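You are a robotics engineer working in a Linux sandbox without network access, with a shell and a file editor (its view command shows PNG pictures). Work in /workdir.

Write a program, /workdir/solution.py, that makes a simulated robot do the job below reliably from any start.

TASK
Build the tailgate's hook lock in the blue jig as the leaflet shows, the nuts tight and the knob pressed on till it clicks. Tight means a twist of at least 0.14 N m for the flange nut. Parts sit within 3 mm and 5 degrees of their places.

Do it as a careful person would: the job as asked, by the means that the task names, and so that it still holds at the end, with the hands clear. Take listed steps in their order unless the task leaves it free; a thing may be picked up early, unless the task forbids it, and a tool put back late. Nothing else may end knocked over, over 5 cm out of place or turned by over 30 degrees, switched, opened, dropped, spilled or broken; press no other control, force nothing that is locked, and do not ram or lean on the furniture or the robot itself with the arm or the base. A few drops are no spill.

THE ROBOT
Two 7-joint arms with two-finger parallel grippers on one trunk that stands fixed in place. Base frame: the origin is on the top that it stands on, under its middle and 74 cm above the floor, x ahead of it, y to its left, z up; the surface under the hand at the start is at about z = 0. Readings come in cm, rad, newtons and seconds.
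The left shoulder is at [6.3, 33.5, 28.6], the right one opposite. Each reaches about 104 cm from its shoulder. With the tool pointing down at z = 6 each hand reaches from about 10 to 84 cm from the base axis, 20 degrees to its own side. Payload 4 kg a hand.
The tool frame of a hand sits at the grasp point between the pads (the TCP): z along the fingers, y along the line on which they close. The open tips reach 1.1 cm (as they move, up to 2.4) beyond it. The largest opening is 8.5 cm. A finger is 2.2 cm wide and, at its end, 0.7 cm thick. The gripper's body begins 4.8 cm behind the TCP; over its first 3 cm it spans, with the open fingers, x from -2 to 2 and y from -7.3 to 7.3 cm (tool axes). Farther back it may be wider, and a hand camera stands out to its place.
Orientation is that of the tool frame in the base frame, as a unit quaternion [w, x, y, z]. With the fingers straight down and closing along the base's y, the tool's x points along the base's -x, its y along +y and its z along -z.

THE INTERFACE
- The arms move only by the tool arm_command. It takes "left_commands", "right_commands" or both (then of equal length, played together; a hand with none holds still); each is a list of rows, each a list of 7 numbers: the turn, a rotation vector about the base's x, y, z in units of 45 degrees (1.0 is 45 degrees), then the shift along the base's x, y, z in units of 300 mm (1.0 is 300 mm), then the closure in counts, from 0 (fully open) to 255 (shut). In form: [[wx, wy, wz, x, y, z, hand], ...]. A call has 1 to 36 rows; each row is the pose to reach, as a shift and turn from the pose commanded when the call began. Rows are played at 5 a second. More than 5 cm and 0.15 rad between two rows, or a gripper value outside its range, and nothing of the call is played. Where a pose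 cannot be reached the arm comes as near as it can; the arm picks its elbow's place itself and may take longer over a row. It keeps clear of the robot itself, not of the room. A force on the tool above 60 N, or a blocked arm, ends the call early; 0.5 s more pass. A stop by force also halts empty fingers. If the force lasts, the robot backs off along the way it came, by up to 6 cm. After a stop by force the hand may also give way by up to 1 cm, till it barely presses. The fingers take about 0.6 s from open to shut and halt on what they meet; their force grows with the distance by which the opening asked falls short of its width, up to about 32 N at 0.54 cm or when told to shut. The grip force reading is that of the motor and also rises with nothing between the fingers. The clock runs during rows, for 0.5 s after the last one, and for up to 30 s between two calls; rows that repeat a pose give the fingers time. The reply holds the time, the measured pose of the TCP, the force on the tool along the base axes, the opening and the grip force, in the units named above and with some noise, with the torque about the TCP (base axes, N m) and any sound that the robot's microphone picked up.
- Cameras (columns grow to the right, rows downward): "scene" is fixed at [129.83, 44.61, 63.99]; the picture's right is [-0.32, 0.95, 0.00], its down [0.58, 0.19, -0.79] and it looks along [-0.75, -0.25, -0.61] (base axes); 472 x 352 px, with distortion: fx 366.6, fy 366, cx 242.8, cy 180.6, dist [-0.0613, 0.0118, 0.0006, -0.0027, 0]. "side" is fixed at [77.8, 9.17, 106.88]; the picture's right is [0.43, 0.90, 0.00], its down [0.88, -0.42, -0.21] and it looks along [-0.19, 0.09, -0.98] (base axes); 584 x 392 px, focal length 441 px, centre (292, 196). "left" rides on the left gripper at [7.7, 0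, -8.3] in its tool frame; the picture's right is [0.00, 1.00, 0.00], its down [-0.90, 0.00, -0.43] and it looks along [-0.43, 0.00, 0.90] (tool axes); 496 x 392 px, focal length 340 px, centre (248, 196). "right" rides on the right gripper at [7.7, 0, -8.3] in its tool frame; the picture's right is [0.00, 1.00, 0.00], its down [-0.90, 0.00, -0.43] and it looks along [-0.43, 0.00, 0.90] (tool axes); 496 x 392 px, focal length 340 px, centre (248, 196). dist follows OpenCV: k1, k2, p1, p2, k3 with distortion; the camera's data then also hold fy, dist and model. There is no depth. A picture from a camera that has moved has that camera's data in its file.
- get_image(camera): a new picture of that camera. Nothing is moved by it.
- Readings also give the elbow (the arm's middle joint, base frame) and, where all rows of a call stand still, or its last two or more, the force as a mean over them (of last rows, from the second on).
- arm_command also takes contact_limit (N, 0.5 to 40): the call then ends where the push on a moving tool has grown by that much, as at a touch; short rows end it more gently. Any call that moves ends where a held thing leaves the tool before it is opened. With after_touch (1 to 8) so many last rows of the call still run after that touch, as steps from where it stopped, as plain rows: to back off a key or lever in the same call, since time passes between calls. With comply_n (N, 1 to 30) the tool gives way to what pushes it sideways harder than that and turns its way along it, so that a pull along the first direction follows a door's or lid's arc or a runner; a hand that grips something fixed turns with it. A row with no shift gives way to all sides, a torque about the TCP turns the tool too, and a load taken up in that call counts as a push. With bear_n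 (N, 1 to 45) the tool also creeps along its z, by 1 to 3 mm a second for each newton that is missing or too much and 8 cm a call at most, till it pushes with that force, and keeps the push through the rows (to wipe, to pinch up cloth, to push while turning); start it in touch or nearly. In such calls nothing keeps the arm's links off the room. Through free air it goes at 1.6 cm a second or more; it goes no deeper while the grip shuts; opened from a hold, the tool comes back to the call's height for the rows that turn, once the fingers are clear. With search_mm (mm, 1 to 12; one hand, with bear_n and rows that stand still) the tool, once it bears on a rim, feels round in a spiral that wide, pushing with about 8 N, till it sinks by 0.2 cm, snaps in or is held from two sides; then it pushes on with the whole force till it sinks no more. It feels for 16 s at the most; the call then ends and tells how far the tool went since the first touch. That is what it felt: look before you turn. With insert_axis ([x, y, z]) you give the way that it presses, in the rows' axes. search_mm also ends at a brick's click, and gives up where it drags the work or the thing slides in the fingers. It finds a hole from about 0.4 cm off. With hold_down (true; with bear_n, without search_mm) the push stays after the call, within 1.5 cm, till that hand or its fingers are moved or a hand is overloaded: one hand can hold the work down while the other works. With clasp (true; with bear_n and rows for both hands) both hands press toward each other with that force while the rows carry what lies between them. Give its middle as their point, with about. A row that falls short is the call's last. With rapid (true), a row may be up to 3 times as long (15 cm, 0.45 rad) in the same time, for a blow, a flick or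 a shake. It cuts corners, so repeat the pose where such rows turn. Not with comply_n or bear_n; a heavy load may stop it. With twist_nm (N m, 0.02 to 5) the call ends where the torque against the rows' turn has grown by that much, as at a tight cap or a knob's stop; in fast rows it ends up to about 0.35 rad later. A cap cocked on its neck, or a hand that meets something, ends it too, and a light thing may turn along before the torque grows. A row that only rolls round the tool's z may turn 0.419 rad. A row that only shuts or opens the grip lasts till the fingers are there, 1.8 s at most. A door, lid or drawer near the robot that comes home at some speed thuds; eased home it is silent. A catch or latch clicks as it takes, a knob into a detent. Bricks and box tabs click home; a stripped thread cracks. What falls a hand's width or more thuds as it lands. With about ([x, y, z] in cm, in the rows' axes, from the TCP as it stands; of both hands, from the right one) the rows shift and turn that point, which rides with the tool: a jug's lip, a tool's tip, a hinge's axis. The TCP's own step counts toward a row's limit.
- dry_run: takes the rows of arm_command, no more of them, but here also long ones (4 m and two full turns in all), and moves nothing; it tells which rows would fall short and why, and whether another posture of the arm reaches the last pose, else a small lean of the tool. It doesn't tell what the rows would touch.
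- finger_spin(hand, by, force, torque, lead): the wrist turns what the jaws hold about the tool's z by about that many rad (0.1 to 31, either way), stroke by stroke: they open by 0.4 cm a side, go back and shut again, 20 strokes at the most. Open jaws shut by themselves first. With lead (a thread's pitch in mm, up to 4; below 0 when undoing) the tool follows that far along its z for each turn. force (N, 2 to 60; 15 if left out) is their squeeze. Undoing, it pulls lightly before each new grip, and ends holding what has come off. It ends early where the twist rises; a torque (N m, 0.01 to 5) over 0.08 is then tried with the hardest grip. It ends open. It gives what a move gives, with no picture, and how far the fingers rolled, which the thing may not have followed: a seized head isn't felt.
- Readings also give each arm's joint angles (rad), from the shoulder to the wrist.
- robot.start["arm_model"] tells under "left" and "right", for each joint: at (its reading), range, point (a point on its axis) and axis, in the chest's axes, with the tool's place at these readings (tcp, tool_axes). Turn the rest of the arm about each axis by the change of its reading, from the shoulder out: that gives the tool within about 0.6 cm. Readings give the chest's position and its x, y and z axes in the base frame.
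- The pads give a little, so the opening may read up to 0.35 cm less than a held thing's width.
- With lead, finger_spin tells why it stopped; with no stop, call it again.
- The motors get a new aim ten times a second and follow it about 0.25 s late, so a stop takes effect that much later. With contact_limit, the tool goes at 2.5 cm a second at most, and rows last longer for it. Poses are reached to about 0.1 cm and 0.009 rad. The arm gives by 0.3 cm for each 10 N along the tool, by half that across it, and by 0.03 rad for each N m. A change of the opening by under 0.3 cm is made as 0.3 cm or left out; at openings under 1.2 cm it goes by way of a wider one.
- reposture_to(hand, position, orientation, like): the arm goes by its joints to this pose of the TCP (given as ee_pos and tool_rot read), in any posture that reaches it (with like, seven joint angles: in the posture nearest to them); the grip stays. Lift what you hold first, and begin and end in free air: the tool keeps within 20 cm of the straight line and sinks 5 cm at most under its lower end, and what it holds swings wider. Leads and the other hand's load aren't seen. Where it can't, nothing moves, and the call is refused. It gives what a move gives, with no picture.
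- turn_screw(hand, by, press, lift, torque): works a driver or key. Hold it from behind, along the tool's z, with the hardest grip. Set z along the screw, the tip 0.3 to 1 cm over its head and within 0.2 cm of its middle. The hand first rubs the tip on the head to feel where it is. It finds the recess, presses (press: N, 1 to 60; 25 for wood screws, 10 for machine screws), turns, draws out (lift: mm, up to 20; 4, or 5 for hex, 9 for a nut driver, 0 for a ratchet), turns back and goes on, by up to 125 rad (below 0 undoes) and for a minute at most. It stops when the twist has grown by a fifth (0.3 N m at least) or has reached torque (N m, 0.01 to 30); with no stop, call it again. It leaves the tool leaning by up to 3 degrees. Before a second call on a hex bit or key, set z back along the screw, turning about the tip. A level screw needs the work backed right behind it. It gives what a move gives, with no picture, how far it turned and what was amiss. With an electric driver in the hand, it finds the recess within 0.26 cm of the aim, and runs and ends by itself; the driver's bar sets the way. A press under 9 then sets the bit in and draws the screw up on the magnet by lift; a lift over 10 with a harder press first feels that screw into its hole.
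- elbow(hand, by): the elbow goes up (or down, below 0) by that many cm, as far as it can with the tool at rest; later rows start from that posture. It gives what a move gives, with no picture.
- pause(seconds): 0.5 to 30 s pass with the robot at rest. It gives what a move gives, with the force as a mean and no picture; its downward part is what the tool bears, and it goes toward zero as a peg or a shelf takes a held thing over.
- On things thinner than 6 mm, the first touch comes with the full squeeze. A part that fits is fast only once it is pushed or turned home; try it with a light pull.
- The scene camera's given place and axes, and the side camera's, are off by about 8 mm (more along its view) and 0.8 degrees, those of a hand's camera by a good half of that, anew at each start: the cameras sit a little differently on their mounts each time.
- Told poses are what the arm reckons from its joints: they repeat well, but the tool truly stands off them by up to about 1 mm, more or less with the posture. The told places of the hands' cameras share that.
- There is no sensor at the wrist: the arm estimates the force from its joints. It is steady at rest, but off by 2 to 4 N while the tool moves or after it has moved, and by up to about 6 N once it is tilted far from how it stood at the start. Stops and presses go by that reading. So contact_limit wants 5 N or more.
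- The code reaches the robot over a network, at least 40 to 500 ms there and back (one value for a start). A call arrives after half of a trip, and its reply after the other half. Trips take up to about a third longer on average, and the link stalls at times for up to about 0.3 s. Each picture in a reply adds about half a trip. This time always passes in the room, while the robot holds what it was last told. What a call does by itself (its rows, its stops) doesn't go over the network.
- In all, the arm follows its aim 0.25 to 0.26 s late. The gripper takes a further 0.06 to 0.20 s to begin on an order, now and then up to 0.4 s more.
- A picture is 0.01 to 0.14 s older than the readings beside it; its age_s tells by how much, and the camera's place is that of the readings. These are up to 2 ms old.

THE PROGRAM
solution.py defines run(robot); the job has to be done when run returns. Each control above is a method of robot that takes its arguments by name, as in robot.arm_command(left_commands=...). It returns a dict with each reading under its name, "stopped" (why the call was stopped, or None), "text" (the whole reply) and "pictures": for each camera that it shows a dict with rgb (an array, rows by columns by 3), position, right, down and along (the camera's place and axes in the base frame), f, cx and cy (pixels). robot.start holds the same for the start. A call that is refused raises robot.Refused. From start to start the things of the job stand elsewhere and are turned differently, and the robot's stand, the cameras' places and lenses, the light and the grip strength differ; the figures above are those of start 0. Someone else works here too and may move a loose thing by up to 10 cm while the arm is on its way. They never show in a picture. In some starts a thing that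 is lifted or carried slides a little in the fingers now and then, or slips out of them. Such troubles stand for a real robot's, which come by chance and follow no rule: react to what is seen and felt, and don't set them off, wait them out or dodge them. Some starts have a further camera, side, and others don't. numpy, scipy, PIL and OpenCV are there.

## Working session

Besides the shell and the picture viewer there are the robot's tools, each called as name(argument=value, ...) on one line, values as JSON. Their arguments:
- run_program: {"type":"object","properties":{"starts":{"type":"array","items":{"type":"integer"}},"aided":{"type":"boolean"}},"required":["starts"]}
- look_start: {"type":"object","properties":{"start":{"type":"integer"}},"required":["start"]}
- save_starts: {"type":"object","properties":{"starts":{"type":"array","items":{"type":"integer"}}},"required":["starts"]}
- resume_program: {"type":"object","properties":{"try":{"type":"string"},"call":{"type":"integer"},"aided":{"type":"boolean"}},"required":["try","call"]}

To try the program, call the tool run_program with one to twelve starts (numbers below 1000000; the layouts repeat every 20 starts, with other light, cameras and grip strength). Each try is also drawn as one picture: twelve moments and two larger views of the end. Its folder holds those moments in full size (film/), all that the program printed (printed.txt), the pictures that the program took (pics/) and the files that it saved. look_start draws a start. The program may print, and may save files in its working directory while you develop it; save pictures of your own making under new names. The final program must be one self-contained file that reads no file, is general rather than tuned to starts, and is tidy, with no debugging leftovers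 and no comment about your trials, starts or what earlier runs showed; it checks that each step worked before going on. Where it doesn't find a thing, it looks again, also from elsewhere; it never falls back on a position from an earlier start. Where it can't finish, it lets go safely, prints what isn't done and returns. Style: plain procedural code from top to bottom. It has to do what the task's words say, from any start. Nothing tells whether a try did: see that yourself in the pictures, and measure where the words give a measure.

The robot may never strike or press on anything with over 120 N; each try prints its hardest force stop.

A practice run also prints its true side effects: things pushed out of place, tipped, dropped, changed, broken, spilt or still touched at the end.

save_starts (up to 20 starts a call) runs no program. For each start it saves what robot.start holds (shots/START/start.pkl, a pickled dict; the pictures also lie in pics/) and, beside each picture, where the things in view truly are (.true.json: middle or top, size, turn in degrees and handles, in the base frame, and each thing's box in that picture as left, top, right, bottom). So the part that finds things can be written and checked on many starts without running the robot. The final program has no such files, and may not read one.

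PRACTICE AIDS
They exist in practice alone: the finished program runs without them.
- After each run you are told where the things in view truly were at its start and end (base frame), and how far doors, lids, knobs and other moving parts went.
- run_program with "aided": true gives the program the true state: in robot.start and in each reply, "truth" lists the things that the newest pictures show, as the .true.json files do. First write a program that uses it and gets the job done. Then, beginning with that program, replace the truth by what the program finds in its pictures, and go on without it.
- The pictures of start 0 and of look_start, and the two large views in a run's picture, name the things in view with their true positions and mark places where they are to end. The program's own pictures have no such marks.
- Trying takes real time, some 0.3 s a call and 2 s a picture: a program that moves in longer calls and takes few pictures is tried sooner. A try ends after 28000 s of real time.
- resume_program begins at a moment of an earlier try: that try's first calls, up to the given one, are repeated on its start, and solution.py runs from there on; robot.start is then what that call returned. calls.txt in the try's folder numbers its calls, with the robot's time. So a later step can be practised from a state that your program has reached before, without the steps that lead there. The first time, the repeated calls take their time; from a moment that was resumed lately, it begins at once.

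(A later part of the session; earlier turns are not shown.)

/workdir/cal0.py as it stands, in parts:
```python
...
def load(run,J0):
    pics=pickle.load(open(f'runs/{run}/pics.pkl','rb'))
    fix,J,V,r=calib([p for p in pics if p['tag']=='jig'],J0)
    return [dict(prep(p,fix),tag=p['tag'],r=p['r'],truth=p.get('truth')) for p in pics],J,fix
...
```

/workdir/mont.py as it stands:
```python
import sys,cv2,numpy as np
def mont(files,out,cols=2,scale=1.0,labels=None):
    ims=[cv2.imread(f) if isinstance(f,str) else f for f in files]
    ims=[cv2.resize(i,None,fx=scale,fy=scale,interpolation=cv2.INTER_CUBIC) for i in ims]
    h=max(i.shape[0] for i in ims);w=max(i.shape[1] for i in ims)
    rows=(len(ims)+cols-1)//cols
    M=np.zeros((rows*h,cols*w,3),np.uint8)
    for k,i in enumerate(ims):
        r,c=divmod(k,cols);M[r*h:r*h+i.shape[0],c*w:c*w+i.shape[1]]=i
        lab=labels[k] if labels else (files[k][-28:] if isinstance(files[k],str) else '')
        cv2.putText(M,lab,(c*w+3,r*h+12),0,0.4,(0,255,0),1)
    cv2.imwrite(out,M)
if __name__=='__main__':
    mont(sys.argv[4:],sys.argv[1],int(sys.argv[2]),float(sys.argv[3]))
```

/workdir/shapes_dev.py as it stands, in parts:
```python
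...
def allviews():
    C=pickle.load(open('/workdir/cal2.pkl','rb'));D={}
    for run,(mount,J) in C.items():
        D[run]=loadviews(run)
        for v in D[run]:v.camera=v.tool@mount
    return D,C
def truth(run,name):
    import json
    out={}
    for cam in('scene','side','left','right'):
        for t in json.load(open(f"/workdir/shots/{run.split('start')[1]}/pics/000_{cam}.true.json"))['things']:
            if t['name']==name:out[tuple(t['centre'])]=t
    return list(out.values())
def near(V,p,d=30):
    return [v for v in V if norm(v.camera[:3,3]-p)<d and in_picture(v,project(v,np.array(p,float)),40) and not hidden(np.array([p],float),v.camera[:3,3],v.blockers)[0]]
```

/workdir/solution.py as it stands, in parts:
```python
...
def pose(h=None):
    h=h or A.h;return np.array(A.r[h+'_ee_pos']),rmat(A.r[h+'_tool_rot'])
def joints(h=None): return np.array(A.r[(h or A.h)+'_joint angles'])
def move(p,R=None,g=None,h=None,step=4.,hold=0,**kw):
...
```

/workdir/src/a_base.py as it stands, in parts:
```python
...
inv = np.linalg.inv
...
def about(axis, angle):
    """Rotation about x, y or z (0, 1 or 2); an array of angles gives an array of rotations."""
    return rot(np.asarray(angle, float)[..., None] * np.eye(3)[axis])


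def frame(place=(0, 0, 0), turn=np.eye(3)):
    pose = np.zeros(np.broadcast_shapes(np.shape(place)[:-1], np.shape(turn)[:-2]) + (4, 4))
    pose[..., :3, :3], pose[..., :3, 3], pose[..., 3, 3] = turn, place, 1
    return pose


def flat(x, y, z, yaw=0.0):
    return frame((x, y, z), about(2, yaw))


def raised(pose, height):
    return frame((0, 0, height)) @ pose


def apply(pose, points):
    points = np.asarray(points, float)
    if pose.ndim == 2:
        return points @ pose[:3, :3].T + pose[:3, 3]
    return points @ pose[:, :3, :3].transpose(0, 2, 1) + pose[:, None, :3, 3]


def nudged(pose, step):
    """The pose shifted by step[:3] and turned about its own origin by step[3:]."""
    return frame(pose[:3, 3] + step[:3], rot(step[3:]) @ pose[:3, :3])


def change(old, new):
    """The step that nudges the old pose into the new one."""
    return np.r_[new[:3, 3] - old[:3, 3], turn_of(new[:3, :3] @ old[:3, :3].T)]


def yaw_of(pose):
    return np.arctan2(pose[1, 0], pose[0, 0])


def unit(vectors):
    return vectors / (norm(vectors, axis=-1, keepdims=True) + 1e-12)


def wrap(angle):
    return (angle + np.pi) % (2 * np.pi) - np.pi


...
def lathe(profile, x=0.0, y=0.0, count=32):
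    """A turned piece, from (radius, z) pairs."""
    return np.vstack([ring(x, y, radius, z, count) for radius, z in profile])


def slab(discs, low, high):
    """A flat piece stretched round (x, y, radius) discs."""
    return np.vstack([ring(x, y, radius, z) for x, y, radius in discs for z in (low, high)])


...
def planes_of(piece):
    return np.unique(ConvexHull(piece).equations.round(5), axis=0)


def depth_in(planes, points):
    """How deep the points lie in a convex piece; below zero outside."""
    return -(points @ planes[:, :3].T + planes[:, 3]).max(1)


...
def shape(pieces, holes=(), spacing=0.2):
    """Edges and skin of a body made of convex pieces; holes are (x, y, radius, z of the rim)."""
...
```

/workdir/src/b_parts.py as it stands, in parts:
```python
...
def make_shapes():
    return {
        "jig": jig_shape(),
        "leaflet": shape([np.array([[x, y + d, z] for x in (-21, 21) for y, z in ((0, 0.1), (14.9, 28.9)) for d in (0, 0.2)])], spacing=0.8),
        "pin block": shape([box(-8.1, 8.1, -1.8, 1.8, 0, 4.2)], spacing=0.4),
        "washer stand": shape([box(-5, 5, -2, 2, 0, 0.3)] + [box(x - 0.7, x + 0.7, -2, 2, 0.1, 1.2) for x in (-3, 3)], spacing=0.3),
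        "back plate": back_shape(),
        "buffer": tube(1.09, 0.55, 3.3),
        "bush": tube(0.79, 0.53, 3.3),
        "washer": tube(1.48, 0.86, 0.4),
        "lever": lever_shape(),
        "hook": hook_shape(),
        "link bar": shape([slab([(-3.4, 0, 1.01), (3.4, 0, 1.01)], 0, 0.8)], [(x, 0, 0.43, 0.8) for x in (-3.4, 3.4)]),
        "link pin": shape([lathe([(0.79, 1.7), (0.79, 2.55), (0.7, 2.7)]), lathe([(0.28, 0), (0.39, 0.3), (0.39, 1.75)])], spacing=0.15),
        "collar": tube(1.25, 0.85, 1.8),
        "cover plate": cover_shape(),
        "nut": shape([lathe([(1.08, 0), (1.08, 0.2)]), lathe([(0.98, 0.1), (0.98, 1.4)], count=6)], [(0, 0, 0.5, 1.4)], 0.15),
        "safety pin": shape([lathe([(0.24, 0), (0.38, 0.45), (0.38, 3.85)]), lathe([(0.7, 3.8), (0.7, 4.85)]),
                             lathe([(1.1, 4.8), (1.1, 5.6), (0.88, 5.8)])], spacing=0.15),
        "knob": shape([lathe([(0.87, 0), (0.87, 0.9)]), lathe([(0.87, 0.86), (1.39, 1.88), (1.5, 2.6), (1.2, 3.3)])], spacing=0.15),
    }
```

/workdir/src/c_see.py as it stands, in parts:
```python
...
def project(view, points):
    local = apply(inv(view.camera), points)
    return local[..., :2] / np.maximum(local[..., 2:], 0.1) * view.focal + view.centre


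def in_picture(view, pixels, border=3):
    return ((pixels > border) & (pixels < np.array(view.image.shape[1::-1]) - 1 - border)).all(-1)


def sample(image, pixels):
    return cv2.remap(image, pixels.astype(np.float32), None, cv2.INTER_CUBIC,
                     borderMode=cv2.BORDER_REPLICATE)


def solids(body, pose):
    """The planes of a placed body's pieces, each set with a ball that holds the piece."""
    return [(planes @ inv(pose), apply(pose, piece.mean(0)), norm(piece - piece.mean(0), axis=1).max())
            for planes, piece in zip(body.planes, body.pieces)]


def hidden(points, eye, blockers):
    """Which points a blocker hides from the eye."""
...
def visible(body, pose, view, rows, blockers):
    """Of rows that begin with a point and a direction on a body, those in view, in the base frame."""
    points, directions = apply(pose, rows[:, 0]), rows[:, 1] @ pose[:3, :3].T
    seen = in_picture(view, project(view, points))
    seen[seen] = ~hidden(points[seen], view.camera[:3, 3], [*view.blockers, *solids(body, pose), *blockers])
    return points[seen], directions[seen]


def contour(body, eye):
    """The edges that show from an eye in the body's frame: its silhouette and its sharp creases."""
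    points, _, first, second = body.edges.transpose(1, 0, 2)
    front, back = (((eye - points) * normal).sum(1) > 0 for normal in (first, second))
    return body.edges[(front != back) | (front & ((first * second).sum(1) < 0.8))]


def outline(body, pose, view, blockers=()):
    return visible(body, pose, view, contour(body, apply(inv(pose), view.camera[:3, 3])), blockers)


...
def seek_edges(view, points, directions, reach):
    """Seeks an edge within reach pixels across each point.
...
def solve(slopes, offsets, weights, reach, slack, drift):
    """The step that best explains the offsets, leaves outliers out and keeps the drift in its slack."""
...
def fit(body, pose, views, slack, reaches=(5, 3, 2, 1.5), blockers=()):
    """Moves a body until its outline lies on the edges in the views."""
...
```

```bash
cd /workdir; cat >> shapes_dev.py <<'E'
def fixedview(p):
    K=np.array([[p['f'],0,p['cx']-.5],[0,p.get('fy',p['f']),p['cy']-.5],[0,0,1]]);K2=K.copy();K2[1,1]=p['f']
    rgb=cv2.undistort(p['rgb'],K,np.array(p.get('dist',[0]*5),float),None,K2)
    return SimpleNamespace(camera=frame(p['position'],np.c_[p['right'],p['down'],p['along']]),focal=p['f'],centre=K[:2,2],rgb=rgb,image=cv2.GaussianBlur(rgb.astype(np.float32),(0,0),.6),blockers=[])
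E
cat > t.py <<'E'
from shapes_dev import *
exec(open('src/b_parts.py').read());SH=make_shapes()
D,C=allviews();np.set_printoptions(precision=2,suppress=True,linewidth=200)
def tints(rgb):l=np.log(np.maximum(rgb,0)+4);return np.stack([l[...,0]-l[...,1],l[...,2]-l[...,1],l[...,1]],-1)
G=np.stack(np.meshgrid(np.arange(15,95,1.),np.arange(-38,38,1.),0),-1).reshape(-1,3)
for run,V in D.items():
    w=[]
    for v in V:
        u=project(v,G);k=in_picture(v,u)&(u[:,1]<240)&(G[:,1]*C[run][1][1,3]>0);w.append(tints(sample(v.image,u[k][None])[0]))
    w=np.vstack(w);wood=np.median(w[w[:,1]<-.1],0);print(run,'wood',wood,np.percentile(w[w[:,1]<-.1]-wood,[2,10,90,98],0).T.ravel())
    def stat(name,m,T,W):
        c=[]
        for v in W:
            e=apply(inv(T),v.camera[:3,3]);sk=m.skin[(unit(e-m.skin[:,0])*m.skin[:,1]).sum(1)>.3];P,N=visible(m,T,v,sk,())
            if len(P):c.append(tints(sample(v.image,project(v,P)[None])[0])-wood)
        c=np.vstack(c);print('  %-12s'%name,*np.percentile(c,[5,25,50,75,95],0).T)
    stat('jig',SH['jig'],C[run][1],V[:6])
    for name,kind,z,off in(('pivot bush','bush',0,(0,0)),('rubber buffer','buffer',0,(0,0)),('spacer collar','collar',0,(0,0)),('thrust washer','washer',1.2,(0,0)),('flange nut','nut',0,(0,0)),('link bar','link bar',0,(0,0)),('lock lever','lever',0,(-3.36,1.3)),('lock hook','hook',0,(3.84,.77)),('back plate','back plate',0,(-.9,.15)),('cover plate','cover plate',0,(-1.37,.5))):
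        for t in truth(run,name)[:1]:
            W=near(V,[*t['centre'][:2],z+1],40)
            if len(W)<2:continue
            T=fit(SH[kind],flat(*t['centre'][:2],z+C[run][1][2,3],np.radians(t['yaw']))@flat(*off,0),W,[1,1,.01,1e-5,1e-5,.1]);stat(kind,SH[kind],T,W)
    if run=='006_start5':
        for k,T in(('knob',flat(30.57,17.18,0)),('pin block',flat(21.9,32.9,0)),('washer stand',flat(48,31.4,0)),('link pin',flat(27.5,33,2.5))):stat(k,SH[k],T,near(V,T[:3,3]+[0,0,1],40))
for s in range(0,20):
    st=pickle.load(open(f'shots/{s}/start.pkl','rb'));o=[]
    for k in('scene','side'):
        v=fixedview(st['pictures'][k]);u=project(v,G);w=tints(sample(v.image,u[in_picture(v,u)][None])[0]);o.append(np.median(w[w[:,1]<-.1],0))
    print(s,*o,end=' | ')
E
python3 t.py
```

```text
004_start0 wood [ 0.21 -0.35  4.31] [-0.06 -0.03  0.06  0.19 -0.6  -0.08  0.06  0.18 -1.   -0.5   0.27  0.38]
  jig          [-0.61 -0.53 -0.47 -0.43 -0.37] [0.56 0.61 0.64 0.68 0.73] [-0.37 -0.14  0.02  0.18  0.34]
  buffer       [-0.23 -0.21 -0.13 -0.05  0.11] [-0.    0.18  0.28  0.36  0.39] [-2.58 -2.28 -1.88 -0.69 -0.39]
  washer       [-0.    0.05  0.08  0.11  0.25] [-0.82 -0.63 -0.57 -0.47 -0.37] [-1.02 -0.38 -0.2  -0.05  0.43]
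  nut          [-0.22 -0.2  -0.17 -0.13 -0.09] [0.17 0.22 0.27 0.3  0.33] [-0.6  -0.3  -0.1   0.16  0.45]
  link bar     [-0.23 -0.23 -0.22 -0.2  -0.07] [0.12 0.3  0.32 0.33 0.35] [-0.85 -0.05  0.31  0.74  1.19]
005_start12 wood [ 0.27 -0.46  4.37] [-0.22 -0.03  0.08  0.21 -0.35 -0.1   0.06  0.33 -1.42 -0.45  0.28  0.37]
  jig          [-0.58 -0.51 -0.45 -0.41 -0.35] [0.55 0.61 0.64 0.68 0.73] [-0.35 -0.11  0.09  0.25  0.38]
  bush         [-0.03  0.13  0.22  0.25  0.34] [-1.13 -0.95 -0.81 -0.5  -0.16] [-0.89 -0.67 -0.55 -0.37  0.46]
  buffer       [-0.21 -0.15 -0.07  0.    0.23] [0.04 0.17 0.25 0.34 0.39] [-2.46 -2.1  -1.87 -0.65 -0.38]
  washer       [0.02 0.03 0.05 0.09 0.28] [-0.89 -0.63 -0.55 -0.45 -0.29] [-0.8  -0.14 -0.04  0.1   0.25]
  lever        [-0.25 -0.23 -0.22 -0.18  0.06] [0.12 0.36 0.4  0.41 0.43] [-2.1  -0.88 -0.67 -0.51 -0.28]
  back plate   [-0.23 -0.23 -0.22 -0.21 -0.16] [0.26 0.34 0.36 0.37 0.38] [-0.96 -0.22  0.14  0.42  0.69]
005_start15 wood [ 0.24 -0.35  4.61] [-0.15 -0.03  0.05  0.24 -0.57 -0.09  0.05  0.23 -1.11 -0.51  0.24  0.38]
  jig          [-0.55 -0.47 -0.43 -0.39 -0.32] [0.5  0.55 0.58 0.62 0.66] [-0.33 -0.09  0.05  0.18  0.38]
  bush         [-0.1   0.09  0.23  0.27  0.31] [-1.21 -1.02 -0.91 -0.46 -0.17] [-0.79 -0.62 -0.53 -0.27  0.65]
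  buffer       [-0.2  -0.16 -0.1  -0.02  0.1 ] [-0.11  0.12  0.26  0.31  0.34] [-2.42 -2.01 -1.67 -0.97 -0.67]
  washer       [0.03 0.05 0.07 0.09 0.21] [-0.69 -0.61 -0.55 -0.49 -0.38] [-0.78 -0.4  -0.19  0.02  0.09]
  nut          [-0.21 -0.18 -0.13 -0.08 -0.03] [0.04 0.14 0.21 0.28 0.31] [-0.73 -0.44 -0.2   0.12  0.52]
  hook         [-0.05 -0.04  0.    0.05  0.08] [-1.48 -0.95 -0.66 -0.57 -0.39] [-0.3   0.21  0.5   0.64  0.68]
  cover plate  [-0.18 -0.17 -0.16 -0.16 -0.11] [0.17 0.25 0.26 0.26 0.27] [-0.54  0.18  0.33  0.45  0.6 ]
006_start5 wood [ 0.31 -0.45  4.43] [-0.19 -0.03  0.06  0.28 -0.41 -0.09  0.06  0.3  -1.33 -0.44  0.29  0.48]
  jig          [-0.56 -0.48 -0.43 -0.39 -0.34] [0.54 0.59 0.62 0.65 0.7 ] [-0.3  -0.01  0.18  0.32  0.44]
  bush         [-0.    0.2   0.24  0.28  0.31] [-1.18 -1.06 -0.97 -0.77 -0.29] [-0.57 -0.44 -0.31 -0.14  0.42]
  buffer       [-0.21 -0.17 -0.1  -0.03  0.13] [-0.02  0.19  0.28  0.34  0.39] [-2.68 -2.33 -1.88 -1.18 -0.68]
  collar       [-0.23 -0.21 -0.13 -0.07  0.06] [-0.11  0.13  0.22  0.32  0.34] [-0.8  -0.22  0.1   0.82  1.02]
  washer       [-0.08 -0.02  0.01  0.05  0.31] [-1.12 -0.57 -0.44 -0.36 -0.24] [-0.81 -0.01  0.25  0.61  0.87]
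  nut          [-0.22 -0.18 -0.09 -0.05  0.02] [-0.04  0.09  0.16  0.3   0.35] [-0.41 -0.15  0.07  0.34  0.68]
  link bar     [-0.31 -0.23 -0.22 -0.2  -0.04] [0.09 0.31 0.34 0.36 0.41] [-0.52  0.27  0.57  0.99  1.13]
  knob         [0.44 0.81 1.07 1.22 1.34] [-0.23 -0.08  0.01  0.13  0.27] [-2.08 -1.6  -1.09 -0.62  0.08]
  pin block    [-0.04  0.11  0.15  0.27  0.33] [-0.36 -0.26 -0.15 -0.08  0.16] [-1.42 -1.01 -0.44 -0.02  0.17]
  washer stand [-0.03  0.08  0.14  0.17  0.33] [-0.65 -0.34 -0.16 -0.12 -0.02] [-1.31 -0.53 -0.26 -0.03  0.59]
  link pin     [-0.23 -0.2   0.02  0.13  0.29] [-0.35 -0.09  0.07  0.3   0.34] [-0.99 -0.64 -0.11  0.34  0.82]
0 [ 0.16 -0.33  4.37] [ 0.18 -0.34  4.43] | 1 [ 0.25 -0.48  4.63] [ 0.26 -0.45  4.55] | 2 [ 0.26 -0.46  4.21] [ 0.22 -0.37  4.58] | 3 [ 0.3  -0.45  4.59] [ 0.24 -0.42  4.56] | 4 [ 0.31 -0.43  4.35] [ 0.29 -0.44  4.57] | 5 [ 0.3  -0.46  4.44] [ 0.27 -0.43  4.23] | 6 [ 0.26 -0.41  4.44] [ 0.27 -0.41  4.35] | 7 [ 0.27 -0.47  4.55] [ 0.26 -0.45  4.63] | 8 [ 0.23 -0.38  4.49] [ 0.23 -0.38  4.44] | 9 [ 0.23 -0.38  4.55] [ 0.24 -0.39  4.43] | 10 [ 0.29 -0.46  4.39] [ 0.25 -0.4   4.55] | 11 [ 0.21 -0.39  4.49] [ 0.25 -0.38  4.39] | 12 [ 0.29 -0.45  4.64] [ 0.25 -0.42  4.6 ] | 13 [ 0.32 -0.44  4.53] [ 0.34 -0.45  4.49] | 14 [ 0.25 -0.46  4.32] [ 0.23 -0.42  4.59] | 15 [ 0.29 -0.38  4.58] [ 0.23 -0.36  4.51] | 16 [ 0.26 -0.45  4.45] [ 0.31 -0.49  4.41] | 17 [ 0.23 -0.37  4.62] [ 0.2  -0.34  4.6 ] | 18 [ 0.26 -0.44  4.35] [ 0.24 -0.41  4.47] | 19 [ 0.39 -0.52  4.53] [ 0.31 -0.46  4.38] | 
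```

```bash
cd /workdir; cat > src/d_arm.py <<'E'


# ---------------------------------------------------------------- The arm and the hand

UPPER_ARM, FOREARM, WRIST = 42.08, 31.43, 30.95
LOWEST = np.array([-3.05, -2.2, -3.05, 0.04, -3.05, -2.04, -3.05])
HIGHEST = np.array([3.05, 2.2, 3.05, 2.53, 3.05, 2.04, 3.05])
HALF_TURN = np.diag([-1.0, -1.0, 1.0])
MOUNT = frame((7.7, 0, -8.35), about(2, np.pi / 2) @ about(0, np.radians(-25.5)))  # the hand camera
OPEN = 8.5


def shoulder():
    return np.array([6.0, 33.0 * S.side, 28.57])


def joints_for(poses):
    """Joint angles with the elbow straight up, and how far they stay inside their limits."""
    arm = poses[..., :3, 3] - WRIST * poses[..., :3, 2] - shoulder()
    span, swing = norm(arm, axis=-1), np.arctan2(arm[..., 1], arm[..., 0])
    bend = np.arccos(np.clip((span ** 2 - UPPER_ARM ** 2 - FOREARM ** 2) / (2 * UPPER_ARM * FOREARM), -1, 1))
    pitch = np.arccos(arm[..., 2] / span) - np.arctan2(FOREARM * np.sin(bend), UPPER_ARM + FOREARM * np.cos(bend))
    rest = about(1, -pitch - bend) @ about(2, -swing) @ poses[..., :3, :3] @ HALF_TURN
    roll = np.arctan(rest[..., 1, 2] / (rest[..., 0, 2] + 1e-12))
    rest = about(2, -roll) @ rest
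    nod, spin = np.arctan2(rest[..., 0, 2], rest[..., 2, 2]), np.arctan2(rest[..., 1, 0], rest[..., 1, 1])
    joints = np.stack([-S.side * swing, pitch, 0 * pitch, bend, S.side * roll, nod, S.side * spin], -1)
    margin = np.minimum(joints - LOWEST, HIGHEST - joints) * (1, 1, 1, 3, 1, 1, 1)
    return joints, np.minimum(margin.min(-1), (UPPER_ARM + FOREARM - 0.6 - span) / 6)


def pose_at(joints):
    turn = about(2, -S.side * joints[..., 0]) @ about(1, joints[..., 1])
    place = shoulder() + UPPER_ARM * turn[..., 2]
    turn = turn @ about(2, S.side * joints[..., 2]) @ about(1, joints[..., 3])
    place = place + FOREARM * turn[..., 2]
    turn = turn @ about(2, S.side * joints[..., 4]) @ about(1, joints[..., 5]) @ about(2, S.side * joints[..., 6])
    return frame(place + WRIST * turn[..., 2], turn @ HALF_TURN)


def attitude(yaw, lean):
    """The tool pointing down with its camera towards yaw; a lean lifts the camera's side."""
    return about(2, yaw) @ about(1, -np.asarray(lean)) @ np.diag([1.0, -1.0, -1.0])


def tip_at(opening):
    """How far the finger tips reach beyond the TCP."""
    return np.sqrt(5.75 ** 2 - (opening / 2 - 0.57) ** 2) - 3.3


def finger_solids(opening):
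    """The fingers as they block the hand camera's view, in the tool frame."""
    tip, y = tip_at(opening), opening / 2
    finger = [box(-1.2, 1.2, y - 0.06, y + 0.8, tip - 3.8, tip + 0.1), box(-1.05, 1.05, y + 0.1, y + 1.5, tip - 4, tip - 0.5),
              np.vstack([box(-1.5, 1.5, y, y + 1.7, tip - 5, tip - 3.6), box(-1.7, 1.7, y, y + 3.2, tip - 5.6, tip - 4.3),
                         box(-2, 2, 0.6, 7.3, -9.5, -7.6)])]
    pieces = [piece * (1, side, 1) for piece in finger for side in (1, -1)]
    return SimpleNamespace(pieces=pieces, planes=[planes_of(piece) for piece in pieces])


def hand_balls(opening):
    """The hand as rows of (x, y, z, radius) in the tool frame."""
    tip, y = tip_at(opening), opening / 2
    balls = [(x, y + out, tip - back, 0) for x in np.linspace(-1.1, 1.1, 5) for out in (0, 0.7) for back in (0, 0.7, 1.5, 2.5, 3.5)]
    balls += [(x, y + 1.35, tip - back, 0) for x in (-0.9, 0, 0.9) for back in (0.65, 1.5, 2.5, 3.5)]
    knuckle = np.array([y + 2.3, tip - 5.2])
    links = [*np.linspace((y + 0.9, tip - 4.5), knuckle, 3), *np.linspace(knuckle, (y / 3 + 5.2, -8.4), 4)[1:]]
    balls += [(x, *link, 0.95) for x in (-0.8, 0.8) for link in links]
    balls += [(x, across, -6.2, 1.4) for x in (-0.8, 0.8) for across in (0.7, 2.1)]
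    balls += [(5.5, 3.2, -16.3, 2.8)]
    balls = np.array(balls)
    body = [(0, 0, -z, 4.6) for z in (11, 14, 18, 22, 26)] + [(0, 0, -WRIST, 5.5)]
    return np.vstack([balls, balls * (1, -1, 1, 1), body, [(8.3, 0, -10.4, 2.4), (5, 0, -11.5, 1.5), (-4.5, 0, -10.7, 2.9), (5.5, 0, -16.3, 2.8)]])


def own_solids():
    """The robot's mast and pedestals, and the room that the resting arm takes."""
    pieces = [lathe([(5.5, 0), (5.5, 8)]), box(-10, 8.6, -3.6, 3.6, 7.5, 13), lathe([(3, 0), (3, 90)], count=12),
              lathe([(5, 0), (5, 36)], 6, 33 * S.side, 16), box(-20, 70, -60, -21, 0, 90) * (1, S.side, 1)]
    return solids(SimpleNamespace(pieces=pieces, planes=[planes_of(piece) for piece in pieces]), np.eye(4))


def obstacles(*but):
    """Solids of all that stands about, but for the given things."""
    return S.own + [solid for thing in S.things if not any(thing is other for other in (S.held, *but))
                    for solid in solids(S.shapes[thing.kind], thing.pose)]


def clearance(poses, balls, around, most=2.0):
    """For each pose, the least gap between the balls and the solids around; the table is left out."""
    points = apply(poses, balls[:, :3])
    gaps, radii = np.full(points.shape[:2], most), np.broadcast_to(balls[:, 3], points.shape[:2])
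    low, high = points.min(0) - balls[:, 3:], points.max(0) + balls[:, 3:]
    for planes, middle, radius in around:
        which = np.flatnonzero(norm(np.clip(middle, low, high) - middle, axis=1) < radius + most)
        if len(which):
            pose, ball = np.nonzero(norm(points[:, which] - middle, axis=2) < radius + most + balls[which, 3])
            near = (pose, which[ball])
            gaps[near] = np.minimum(gaps[near], -depth_in(planes, points[near]) - radii[near])
    return gaps.min(1)


def lowest(poses, balls):
    return (poses[:, 2, :3] @ balls[:, :3].T + poses[:, 2, 3:] - balls[:, 3]).min(1)


def moving_balls():
    """The hand as it is now, with what it holds."""
    balls = hand_balls(opening())
    if S.held is None:
        return balls
    points = apply(S.grip, S.shapes[S.held.kind].edges[::4, 0])
    return np.vstack([balls, np.c_[points, np.zeros(len(points))]])


def free_room(poses):
    """The gap from the hand and its load to anything, the table included."""
    balls = moving_balls()
    return np.minimum(clearance(poses, balls, obstacles()), lowest(poses, balls) - S.table)


# ---------------------------------------------------------------- Moving

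def reading(name, hand=None):
    return np.array(S.reply[f"{hand or S.hand}_{name}"], float)


def tool(hand=None):
    return frame(reading("ee_pos", hand), Rotation.from_quat(np.roll(reading("tool_rot", hand), -1)).as_matrix())


def opening():
    return float(np.clip(reading("opening"), 0, OPEN))


def counts(width):
    return int(np.clip(round((8.55 - width) / 0.0337), 0, 255))


def play(steps, hand=None, **options):
    """Plays rows, each a shift and a turn from the present pose; tells whether they ran to their end."""
    rows = [[*map(float, step[3:] / (np.pi / 4)), *map(float, step[:3] / 30), S.closure] for step in steps]
    S.reply = S.robot.arm_command(**{f"{hand or S.hand}_commands": rows}, **options)
    return not S.reply["stopped"]


def glide(goal, stride=3.0, hand=None, **options):
    """Moves the tool in a straight line, by at most stride a row; tells whether it got there."""
    while True:
        step = change(tool(hand), goal)
        rows = int(max(norm(step[:3]) / stride, norm(step[3:]) / 0.12)) + 1
        if not play([step * k / rows for k in range(1, min(rows, 36) + 1)], hand, **options):
            return False
        if rows <= 36:
            return True


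def home_in(goal):
    """Glides to a pose in free air and takes out what is left of the error."""
    for _ in range(3):
        error = change(tool(), goal)
        if norm(error[:3]) < 0.025 and norm(error[3:]) < 0.002:
            break
        if not glide(goal, 2.0):
            return False
    return norm(change(tool(), goal)[:3]) < 0.2


def set_fingers(width):
    if counts(width) != S.closure:
        S.closure = counts(width)
        play(np.zeros((2, 6)))


def swing(joints):
    """Goes by the joints to a posture, in halves where the whole way is refused."""
    now, goal = reading("joint angles"), pose_at(joints)
    try:
        S.reply = S.robot.reposture_to(
            hand=S.hand, position=goal[:3, 3].tolist(), like=np.clip(joints, LOWEST, HIGHEST).tolist(),
            orientation=np.roll(Rotation.from_matrix(goal[:3, :3]).as_quat(), 1).tolist())
    except S.robot.Refused:
        return abs(joints - now).max() > 0.3 and swing((now + joints) / 2) and swing(joints)
    return not S.reply["stopped"]


def route(start, goal):
    """The lowest clear way between two poses: up, across by the joints, and down. None if there is none."""
    needed = min(1.2, *(free_room(np.array([start, goal])) - 0.1))
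    floor = min(start[2, 3], goal[2, 3])
    for height in floor + np.array([0, 3, 6, 10, 15, 21, 28]):
        ends = np.array([raised(pose, max(0, height - pose[2, 3])) for pose in (start, goal)])
        joints, margin = joints_for(ends)
        across = free_room(pose_at(np.linspace(*joints, 25)))
        upright = [raised(pose, rise) for pose, end in zip((start, goal), ends) for rise in np.linspace(0, end[2, 3] - pose[2, 3], 8)]
        if margin.min() > -0.05 and across.min() > needed and across[3:-3].min() > 1 and free_room(np.array(upright)).min() > min(needed, 0.2) - 0.2:
            return ends
    return None


def travel(goal):
    """Takes the tool to a pose without touching anything; tells whether it got there."""
    start = tool()
    step, joints = change(start, goal), joints_for(goal)[0]
    if norm(step[:3]) < 14 and norm(step[3:]) < 1.3 and abs(joints - reading("joint angles")).max() < 1.4 and abs(reading("joint angles")[2]) < 0.3:
        line = np.array([nudged(start, share * step) for share in np.linspace(0, 1, 12)])
        room = free_room(line)
        if room.min() > min(1.0, room[0] - 0.1, room[-1] - 0.1) and joints_for(line)[1].min() > 0.05:
            return glide(goal)
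    ends = route(start, goal)
    if ends is None:
        return norm(change(start, S.home)[:3]) > 1 and route(S.home, goal) is not None and travel(S.home) and travel(goal)
    if ends[0][2, 3] > start[2, 3] + 0.1 and not glide(ends[0]):
        return False
    return swing(joints_for(ends[1])[0]) and (ends[1][2, 3] < goal[2, 3] + 0.1 or glide(goal))
E
cat > src/e_look.py <<'E'


# ---------------------------------------------------------------- Colours

# Bounds on log(red / green), log(blue / green) and log(green), each less that of the table's wood.
COLOURS = {
    "steel": ((-0.38, 0.1, -1.3), (-0.04, 0.52, 9)),
    "black": ((-0.38, 0.0, -9), (0.1, 0.55, -0.3)),
    "white": ((-0.38, 0.1, 0.1), (-0.04, 0.52, 9)),
    "gold": ((-0.2, -9, -1.6), (0.45, -0.26, 9)),
    "brown": ((0.08, -0.5, -2), (0.45, -0.06, 9)),
    "blue": ((-1.2, 0.46, -1.2), (-0.28, 1.2, 9)),
    "red": ((0.5, -0.5, -9), (9, 0.6, 9)),
    "green": ((-9, -0.6, -9), (-0.45, 0.42, 9)),
}


def tints(image):
    red, green, blue = np.moveaxis(np.log(np.maximum(image, 0) + 4), -1, 0)
    return np.stack([red - green, blue - green, green], -1)


def table_grid(step):
    return np.stack(np.meshgrid(np.arange(15, 95, step), np.arange(-38, 38, step), 0.0), -1).reshape(-1, 3)


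def wood_tint(views):
    found = []
    for view in views:
        pixels = project(view, table_grid(1.0))
        column, row = pixels[in_picture(view, pixels)].T.astype(int)
        found.append(tints(view.image[row, column]))
    found = np.vstack(found)
    return np.median(found[(found[:, 1] < -0.15) & (found[:, 2] > 3.3)], 0)


def coloured(view, colour):
    low, high = COLOURS[colour]
    tint = tints(view.image) - view.wood
    return ((tint > low) & (tint < high)).all(-1)


def find_by_colour(colour, corners, views, poses):
    """The pose at which a four-cornered face has the colour along its border and nothing beside it has."""
    middle = corners.mean(0)
    border = np.linspace(corners, np.roll(corners, 1, 0), 13)[1:-1].reshape(-1, 3)
    inward = unit(middle - (corners + np.roll(corners, 1, 0)) / 2)
    step = np.tile(inward, (11, 1)) * 0.6
    points, sign = apply(poses, np.vstack([border + step, border - step])), np.repeat([1, -1], len(border))
    score = np.zeros(len(poses))
    for view in views:
        mask = cv2.GaussianBlur(coloured(view, colour).astype(np.float32), (0, 0), 1)
        pixels = project(view, points)
        seen = in_picture(view, pixels)
        pixels = np.where(seen[..., None], pixels + 0.5, 0).astype(int)
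        score += (seen * (mask[pixels[..., 1], pixels[..., 0]] - 0.5)) @ sign
    return poses[np.argmax(score)], score.max() / len(border)


def pose_grid(xs, ys, yaws):
    x, y, yaw = (values.ravel() for values in np.meshgrid(xs, ys, yaws))
    return frame(np.c_[x, y, np.full(len(x), S.table)], about(2, yaw))


def poses_round(pose, reach, turn, count=9):
    span = np.linspace(-1, 1, count)
    return pose_grid(pose[0, 3] + reach * span, pose[1, 3] + reach * span, yaw_of(pose) + turn * span)


# ---------------------------------------------------------------- Taking pictures

def make_view(picture):
    """A picture without its lens's distortion, with the camera's pose as told."""
    centre, focal = np.array([picture["cx"], picture["cy"]]) - 0.5, picture["f"]
    rgb = picture["rgb"]
    if "dist" in picture:
        lens, ideal = (np.array([[focal, 0, centre[0]], [0, fy, centre[1]], [0, 0, 1]]) for fy in (picture.get("fy", focal), focal))
        rgb = cv2.undistort(rgb, lens, np.array(picture["dist"], float), None, ideal)
    axes = Rotation.from_matrix(np.c_[picture["right"], picture["down"], picture["along"]]).as_matrix()
    return SimpleNamespace(image=cv2.GaussianBlur(rgb.astype(np.float32), (0, 0), 0.6), focal=focal, centre=centre,
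                           camera=frame(picture["position"], axes), blockers=[])


def snap():
    """A picture from the hand camera."""
    view = make_view(S.robot.get_image(camera=S.hand)["pictures"][S.hand])
    S.slips.append(change(view.camera, tool() @ MOUNT))  # the camera's told pose is off by a steady amount
    view.told, view.opening, view.wood = view.camera, opening(), S.wood
    return placed(view)


def placed(view):
    view.tool = nudged(view.told, np.median(S.slips, 0)) @ inv(MOUNT)
    view.camera = view.tool @ S.mount
    view.blockers = solids(finger_solids(view.opening), view.tool)
    return view


def cheapest(costs, extra_cost, batch=60):
    """The index with the least cost, and that cost; extra_cost is dear and is asked for as few as can be."""
    order, best, least = np.argsort(costs), None, np.inf
    for first in range(0, len(order), batch):
        group = order[first:first + batch]
        group = group[costs[group] < least]
        if not len(group):
            break
        total = costs[group] + extra_cost(group)
        if total.min() < least:
            best, least = group[np.argmin(total)], total.min()
    return best, least


def strain(margin):
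    """The cost of a posture near the joints' limits."""
    return np.where(margin > 0.06, 8 * np.maximum(0, 0.4 - margin) ** 2, np.inf)


def joint_distance(joints, others):
    return norm((joints - others) * (1.5, 1.5, 1, 1.5, 1, 1, 0.7), axis=-1)


def look_at(point, distance, like=None, unlike=(), subject=None, slant=0.25):
    """Takes a picture of a point, from a posture near the pose like and from other sides than the views unlike."""
    yaw, lean, aside, stretch = (values.ravel() for values in np.meshgrid(
        np.arange(24) * np.pi / 12, np.radians([-40, -27, -14, 0, 13, 26, 40, 55]), (-0.2, 0, 0.2), (1, 1.3, 1.7)))
    turn = attitude(yaw, lean)
    if like is not None:
        turn[lean == 0] = about(2, wrap(yaw[lean == 0]) / 3) @ like[:3, :3]
    ray = np.einsum("nij,nj->ni", turn @ S.mount[:3, :3], unit(np.c_[aside, 0 * aside - 0.08, 0 * aside + 1]))
    eyes = point - ray * distance * stretch[:, None]
    poses = frame(eyes - turn @ S.mount[:3, 3], turn)
    joints, margin = joints_for(poses)
    wanted = reading("joint angles") if like is None else joints_for(like)[0]
    steep = np.arccos(-ray[:, 2])
    costs = (strain(margin) + joint_distance(joints, wanted) * (0.4 if like is None else 1) + 0.15 * joint_distance(joints, reading("joint angles"))
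             + 2 * np.maximum(0, steep - slant) ** 2 + 1.5 * (stretch - 1) + abs(aside))
    for view in unlike:
        costs += 12 * np.maximum(0, 0.36 - norm(ray - unit(point - view.camera[:3, 3]), axis=1))
    blockers = obstacles(subject)

    def in_the_way(group):
        covered = [hidden(point[None] + 0.3 * UP, eye, blockers)[0] for eye in eyes[group]]
        return np.where(free_room(poses[group]) > 1.2, 3.0 * np.array(covered), np.inf)

    best, _ = cheapest(costs, in_the_way, 20)
    return [snap()] if best is not None and travel(poses[best]) else []


# ---------------------------------------------------------------- Setting up

def new_thing(kind, pose):
    thing = SimpleNamespace(kind=kind, pose=pose, built=False)
    S.things.append(thing)
    return thing


def place_furniture(views, coarse):
    """Finds the jig and the leaflet by their colours; tells whether both were seen."""
    top = np.array([[-15, -6.8, 1], [15, -6.8, 1], [15, 6.8, 1], [-15, 6.8, 1.0]])
    sheet = S.shapes["leaflet"].corners[[0, 4, 6, 2]]
    if coarse:
        S.jig.pose = find_by_colour("blue", top, views, pose_grid(np.arange(25, 80), np.arange(-30, 31), np.arange(24) * np.pi / 24))[0]
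        facing = 0 if S.jig.pose[1, 3] < 0 else np.pi
        S.leaflet.pose = find_by_colour("white", sheet, views, pose_grid(np.arange(30, 75), np.arange(-22, 23), facing + np.linspace(-0.5, 0.5, 21)))[0]
    scores = []
    for thing, colour, corners in ((S.jig, "blue", top), (S.leaflet, "white", sheet)):
        for reach, turn in ((3, 0.12), (0.8, 0.03)):
            thing.pose, score = find_by_colour(colour, corners, views, poses_round(thing.pose, reach, turn, 13))
        scores.append(score)
    return min(scores) > 0.25


def fixed_views(pictures):
    views = [make_view(picture) for name, picture in pictures.items() if name in ("scene", "side")]
    for view in views:
        view.wood = wood_tint([view])
    return views


def rest_other_arm():
    """Lifts the idle arm over the leaflet and draws it back to its own side."""
    other = "right" if S.hand == "left" else "left"
    pose = tool(other)
    return (glide(frame((*pose[:2, 3], 43), pose[:3, :3]), hand=other)
            and glide(frame((46, -27 * S.side, 43), pose[:3, :3]), hand=other))


def pad_shape(width):
    tip, y = tip_at(width) + 0.02, width / 2 + 0.04
    pad = slab([(x, z, 0.5) for x in (-0.6, 0.6) for z in (tip - 0.5, tip - 3.25)], y, y + 0.67)[:, [0, 2, 1]]
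    pads = shape([pad, pad * (1, -1, 1)], spacing=0.15)
    pads.edges = pads.edges[pads.edges[:, 0, 2] > tip - 2.6]
    return pads


def calibrate(views):
    """Finds how the hand camera sits on its mount, from the jig's edges and the finger pads."""
    pads, plate = pad_shape(views[0].opening), shape([box(-15, 15, -6.8, 6.8, 0.98, 1)], spacing=0.5)
    slack = (5, 5, 0.1, 1e-5, 1e-5, 0.1, 0.3, 0.3, 0.3, 0.01, 0.01, 0.01)
    masks = [[cv2.GaussianBlur(np.repeat(200 * mask[..., None], 3, 2).astype(np.float32), (0, 0), 1)
              for mask in (coloured(view, "blue"), coloured(view, "black"))] for view in views]
    for reach in (20, 12, 7, 4, 3, 2, 1.5, 1.5):
        found = []
        for view, (blue, black) in zip(views, masks):
            placed(view)
            rough = reach > 3
            outer = SimpleNamespace(**{**vars(view), "image": blue if rough else view.image})
            points, directions = outline(plate if rough else S.shapes["jig"], S.jig.pose, outer)
            offset, slope, weight = seek_edges(outer, points, directions, reach)
            lever = np.cross(points - view.camera[:3, 3], slope)
            found.append(np.c_[slope, np.cross(points - S.jig.pose[:3, 3], slope), -slope @ view.tool[:3, :3], -lever @ view.tool[:3, :3], offset, weight])
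            inner = SimpleNamespace(**{**vars(view), "image": black if rough else view.image, "camera": S.mount, "blockers": []})
            rows = contour(pads, S.mount[:3, 3])
            rows = rows[np.einsum("nd,nkd->nk", S.mount[:3, 3] - rows[:, 0], rows[:, 2:]).min(1) < 0]
            points, directions = visible(pads, np.eye(4), inner, rows, ())
            offset, slope, weight = seek_edges(inner, points, directions, reach)
            found.append(np.c_[0 * slope, 0 * slope, -slope, -np.cross(points - S.mount[:3, 3], slope), offset, 0.3 * weight])
        found = np.vstack(found)
        drift = np.r_[0, 0, S.jig.pose[2, 3], 0, 0, 0, change(MOUNT, S.mount)]
        step = solve(found[:, :12], found[:, 12], found[:, 13], reach, slack, drift)
        S.jig.pose, S.mount = nudged(S.jig.pose, step[:6]), nudged(S.mount, step[6:])
        if reach == 4:
            turned = [S.jig.pose, S.jig.pose @ flat(0, 0, 0, np.pi)]
            S.jig.pose = max(turned, key=lambda pose: support(S.shapes["jig"], pose, views))
    S.table = S.jig.pose[2, 3]
    return support(S.shapes["jig"], S.jig.pose, [placed(view) for view in views]) > 0.5


def view_jig():
    """Pictures of the jig from all round, near and far."""
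    views, middle = [], S.jig.pose[:3, 3]
    outward = np.arctan2(*(middle - shoulder())[1::-1])
    for along, yaw, lean, distance in ((-9, -135, 5, 21), (9, -90, 0, 28), (9, -45, 25, 19), (0, 0, 25, 36),
                                       (-8, 0, -10, 24), (-9, 45, 20, 19), (0, 90, 30, 30), (9, 135, 5, 21)):
        turn = attitude(outward + np.radians(yaw), np.radians(lean))
        eye = middle + (along, 0, 1) - turn @ MOUNT[:3, 2] * distance
        pose = frame(eye - turn @ MOUNT[:3, 3], turn)
        if joints_for(pose)[1] > 0.06 and free_room(pose[None])[0] > 1.5 and travel(pose):
            views.append(snap())
    return views


def view_table(shift=0.0):
    """Pictures that cover the table on the jig's side."""
    spots = [(92, 28), (92, 2), (74, 8), (72, 30), (50, 30), (48, 6), (28, 28), (26, 4), (14, -4), (4, 14), (10, 22), (16, 34)]
    return [view for x, y in spots for view in look_at(np.array([x + shift, (y - shift) * S.side, S.table]), 33)]
E
cat >> src/c_see.py <<'E'


def support(body, pose, views, blockers=()):
    """The share of a body's outline that lies on edges in the views."""
    hits = [np.zeros(1)]
    for view in views:
        offset, _, weight = seek_edges(view, *outline(body, pose, view, blockers), 2)
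        hits.append(np.minimum(1, 1.5 * weight) * (abs(offset) < 1.1))
    return np.concatenate(hits).mean()
E
sed -i 's/((0, 0.1), (14.9, 28.9))/((0, 0.3), (14.5, 28.3))/' src/b_parts.py
cat > src/g_run.py <<'E'


def set_up(robot):
    vars(S).clear()
    vars(S).update(robot=robot, reply=robot.start, shapes=make_shapes(), things=[], held=None, closure=0, table=0.0,
                   mount=MOUNT, slips=[], wood=None)
    S.jig, S.leaflet = new_thing("jig", np.eye(4)), new_thing("leaflet", np.eye(4))
    seen = place_furniture(fixed_views(robot.start["pictures"]), True)
    S.side = 1 if S.jig.pose[1, 3] > 0 else -1
    S.hand, S.own = "left" if S.side > 0 else "right", own_solids()
    S.home = frame((42, 24 * S.side, 24), attitude(0, 0))
    return seen


def survey():
    rest_other_arm()
    views = view_jig()
    S.wood = wood_tint(views)
    for view in views:
        view.wood = S.wood
    place_furniture(views, False)
    ok = calibrate(views)
    print("calibrated", ok, len(views), S.jig.pose[:3, 3], yaw_of(S.jig.pose), change(MOUNT, S.mount), support(S.shapes["jig"], S.jig.pose, views))
    views += view_table()
    place_furniture(views, False)
    return views
E
cat > build.py <<'E'
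import sys,glob
src=''.join(open(f).read() for f in sorted(glob.glob('/workdir/src/[a-y]_*.py')))
open('/workdir/core.py','w').write(src)
for f in sys.argv[1:]: src+='\n\n'+open(f).read()
open('/workdir/solution.py','w').write(src)
E
cat > dev.py <<'E'
import pickle, time, copy, os
np.set_printoptions(precision=3, suppress=True, linewidth=200)
LOG = []
def log(*a):
    with open('log.txt', 'a') as f: print(*a, file=f)
class Spy:
    def __init__(s, robot, n=0): s.r = robot; s.start = robot.start; s.Refused = robot.Refused; s.n = n
    def __getattr__(s, name):
        def call(**kw):
            s.n += 1
            try: r = getattr(s.r, name)(**kw)
            except s.Refused as e:
                log(s.n, name, 'REFUSED', str(e)[:200]); raise
            h = getattr(S, 'hand', 'left')
            if name == 'get_image': log(s.n, 'image', kw['camera']); return r
            rows = kw.get(h + '_commands'); opt = {k: v for k, v in kw.items() if 'commands' not in k and k not in ('hand', 'orientation', 'like', 'position')}
            d = f"{len(rows)}r d={np.array(rows[-1][3:6]) * 30} w={np.array(rows[-1][:3]) * np.pi / 4} g={rows[-1][6]}" if rows else ''
            if h + '_ee_pos' in r:
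                log(s.n, f"t={r['t']}", name[:6], d, opt or '', '->', r[h + '_ee_pos'], 'F', r[h + '_ft_force'], 'op', r[h + '_opening'], r[h + '_gripper_force'], r['stopped'] or '')
            LOG.append((s.n, name, kw, {k: v for k, v in r.items() if k not in ('pictures', 'truth')}))
            return r
        return call
def slim(v):
    d = {k: x for k, x in vars(v).items() if k not in ('image', 'blockers')}; d['rgb'] = np.clip(v.image * 2 + .5, 0, 511).astype(np.uint16); return d
def state(): return {k: v for k, v in vars(S).items() if k not in ('robot', 'shapes', 'reply')}
E
cat > x_survey.py <<'E'
def run(robot):
    t0 = time.time(); seen = set_up(Spy(robot)); print(seen, S.jig.pose[:2, 3], S.leaflet.pose[:2, 3], yaw_of(S.leaflet.pose), time.time() - t0)
    views = survey(); print(len(views), S.leaflet.pose[:2, 3], yaw_of(S.leaflet.pose), time.time() - t0, time.process_time())
    pickle.dump((state(), [slim(v) for v in views]), open('survey.pkl', 'wb')); pickle.dump(LOG, open('calls.pkl', 'wb'))
E
python3 build.py dev.py x_survey.py; cat > t.py <<'E'
from core import *
import pickle,time
np.set_printoptions(precision=2,suppress=True)
for s in range(20):
    st=pickle.load(open(f'shots/{s}/start.pkl','rb'));o=[]
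    for cams in(('scene','side'),('scene',)):
        t=time.time();ok=set_up(SimpleNamespace(start={**st,'pictures':{k:st['pictures'][k] for k in cams}}));o+=[ok,S.jig.pose[:2,3],round(yaw_of(S.jig.pose),2),S.leaflet.pose[:2,3],round(yaw_of(S.leaflet.pose),2),round(time.time()-t,1),'|']
    S.reply=st;T=tool();q=reading('joint angles');print(s,*o,norm(change(pose_at(q),T)[:3]).round(2),norm(change(pose_at(joints_for(T)[0]),T)).round(4))
E
python3 t.py
```

```text
0 True [49.63 15.5 ] -0.01 [49.37 -2.13] -3.12 3.3 | True [47.13 17.  ] 0.01 [47.87 -1.37] -3.1 2.2 | 1.25 0.0
1 True [ 49.77 -15.87] -0.02 [53.13  5.  ] -0.12 2.8 | True [ 51.5  -16.63] -0.01 [56.13  0.73] -0.18 1.5 | 1.2 0.0
2 True [49.73 15.37] 0.0 [51.13 -6.13] -3.11 2.6 | True [50.37 15.13] 0.0 [51.9 -7. ] -3.11 1.5 | 1.21 0.0
3 True [ 47.37 -13.  ] -0.03 [53.5   6.63] 0.0 2.7 | True [ 47.37 -13.  ] -0.03 [51.13  9.13] 0.01 1.5 | 1.56 0.0
4 True [55.5  17.87] 0.0 [57. -4.] -3.14 2.8 | True [55.63 17.73] 0.0 [57.4  -3.87] 3.13 1.5 | 1.53 0.0
5 True [47.27 15.63] 0.0 [49.73 -3.5 ] 3.12 2.6 | True [47.27 15.27] -0.01 [47.63 -4.13] 3.05 1.5 | 1.15 0.0
6 True [50.27 15.13] 0.01 [53.5  -6.63] -3.05 2.7 | True [50.5 15.5] 0.0 [54.63 -5.5 ] -3.05 1.5 | 1.51 0.0
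7 True [50.13 15.37] 0.0 [46.63 -4.  ] 3.09 2.9 | True [50.37 15.23] -0.0 [47.27 -4.  ] 3.08 1.6 | 0.91 0.0
8 True [51.1  14.87] 0.0 [52.  -0.5] -3.14 2.8 | True [51.13 14.87] 0.0 [51.7 -0.8] -3.13 1.5 | 0.95 0.0
9 True [49.27 15.77] 0.02 [54.13 -6.5 ] 2.89 2.8 | True [49.  14.5] -0.01 [53.73 -7.77] 2.88 1.5 | 1.88 0.0
10 True [49.87 14.87] 0.0 [54.37 -6.87] 3.0 2.7 | True [51.23 14.87] 0.01 [55.13 -6.5 ] 2.99 1.5 | 0.78 0.0
11 True [54.63 16.  ] 0.0 [49.5  -5.63] 2.97 3.0 | True [54.77 15.73] 0.02 [50.4 -5.5] 2.93 1.5 | 1.18 0.0
12 True [ 50.37 -16.13] -0.01 [51.23  2.63] 0.01 2.7 | True [ 50.5  -16.13] -0.01 [51.87  2.5 ] 0.01 1.5 | 1.3 0.0
13 True [ 50.73 -16.37] -0.0 [51.73  5.87] 0.11 2.7 | True [ 51.13 -16.87] -0.02 [52.37  5.13] 0.11 1.5 | 1.03 0.0
14 True [51.37 15.5 ] -0.01 [51.27 -7.  ] -2.94 2.8 | True [51.37 15.77] 0.0 [51.77 -6.23] -2.94 1.5 | 0.88 0.0
15 True [49.63 16.  ] -0.01 [48.27 -5.  ] -3.07 2.8 | True [49.63 15.87] -0.02 [49.13 -3.23] -3.06 1.5 | 0.68 0.0
16 True [ 50.37 -15.37] 0.0 [46.37  6.  ] 0.21 2.9 | True [ 50.37 -15.5 ] -0.01 [48.    4.63] 0.17 1.6 | 0.77 0.0
17 True [ 49.13 -16.63] 0.0 [49.5   0.37] 0.14 2.8 | True [ 49.5  -17.13] 0.0 [50.4  0. ] 0.14 1.6 | 1.12 0.0
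18 True [50.37 15.1 ] 0.02 [40.13 -1.87] 3.11 2.8 | True [48.87 14.37] 0.02 [39.27 -2.73] 3.09 1.7 | 1.23 0.0
19 True [49.5  16.63] 0.01 [50.37 -0.77] -3.13 3.3 | True [51.   13.87] -0.01 [49.27 -3.23] 3.13 1.8 | 0.64 0.0
```

```bash
cd /workdir; sed -i 's/for reach, turn in ((3, 0.12), (0.8, 0.03)):/for reach, turn in ((5, 0.15), (1.2, 0.04), (0.3, 0.01)):/' src/e_look.py; python3 build.py dev.py x_survey.py
```

```text
(no output)
```

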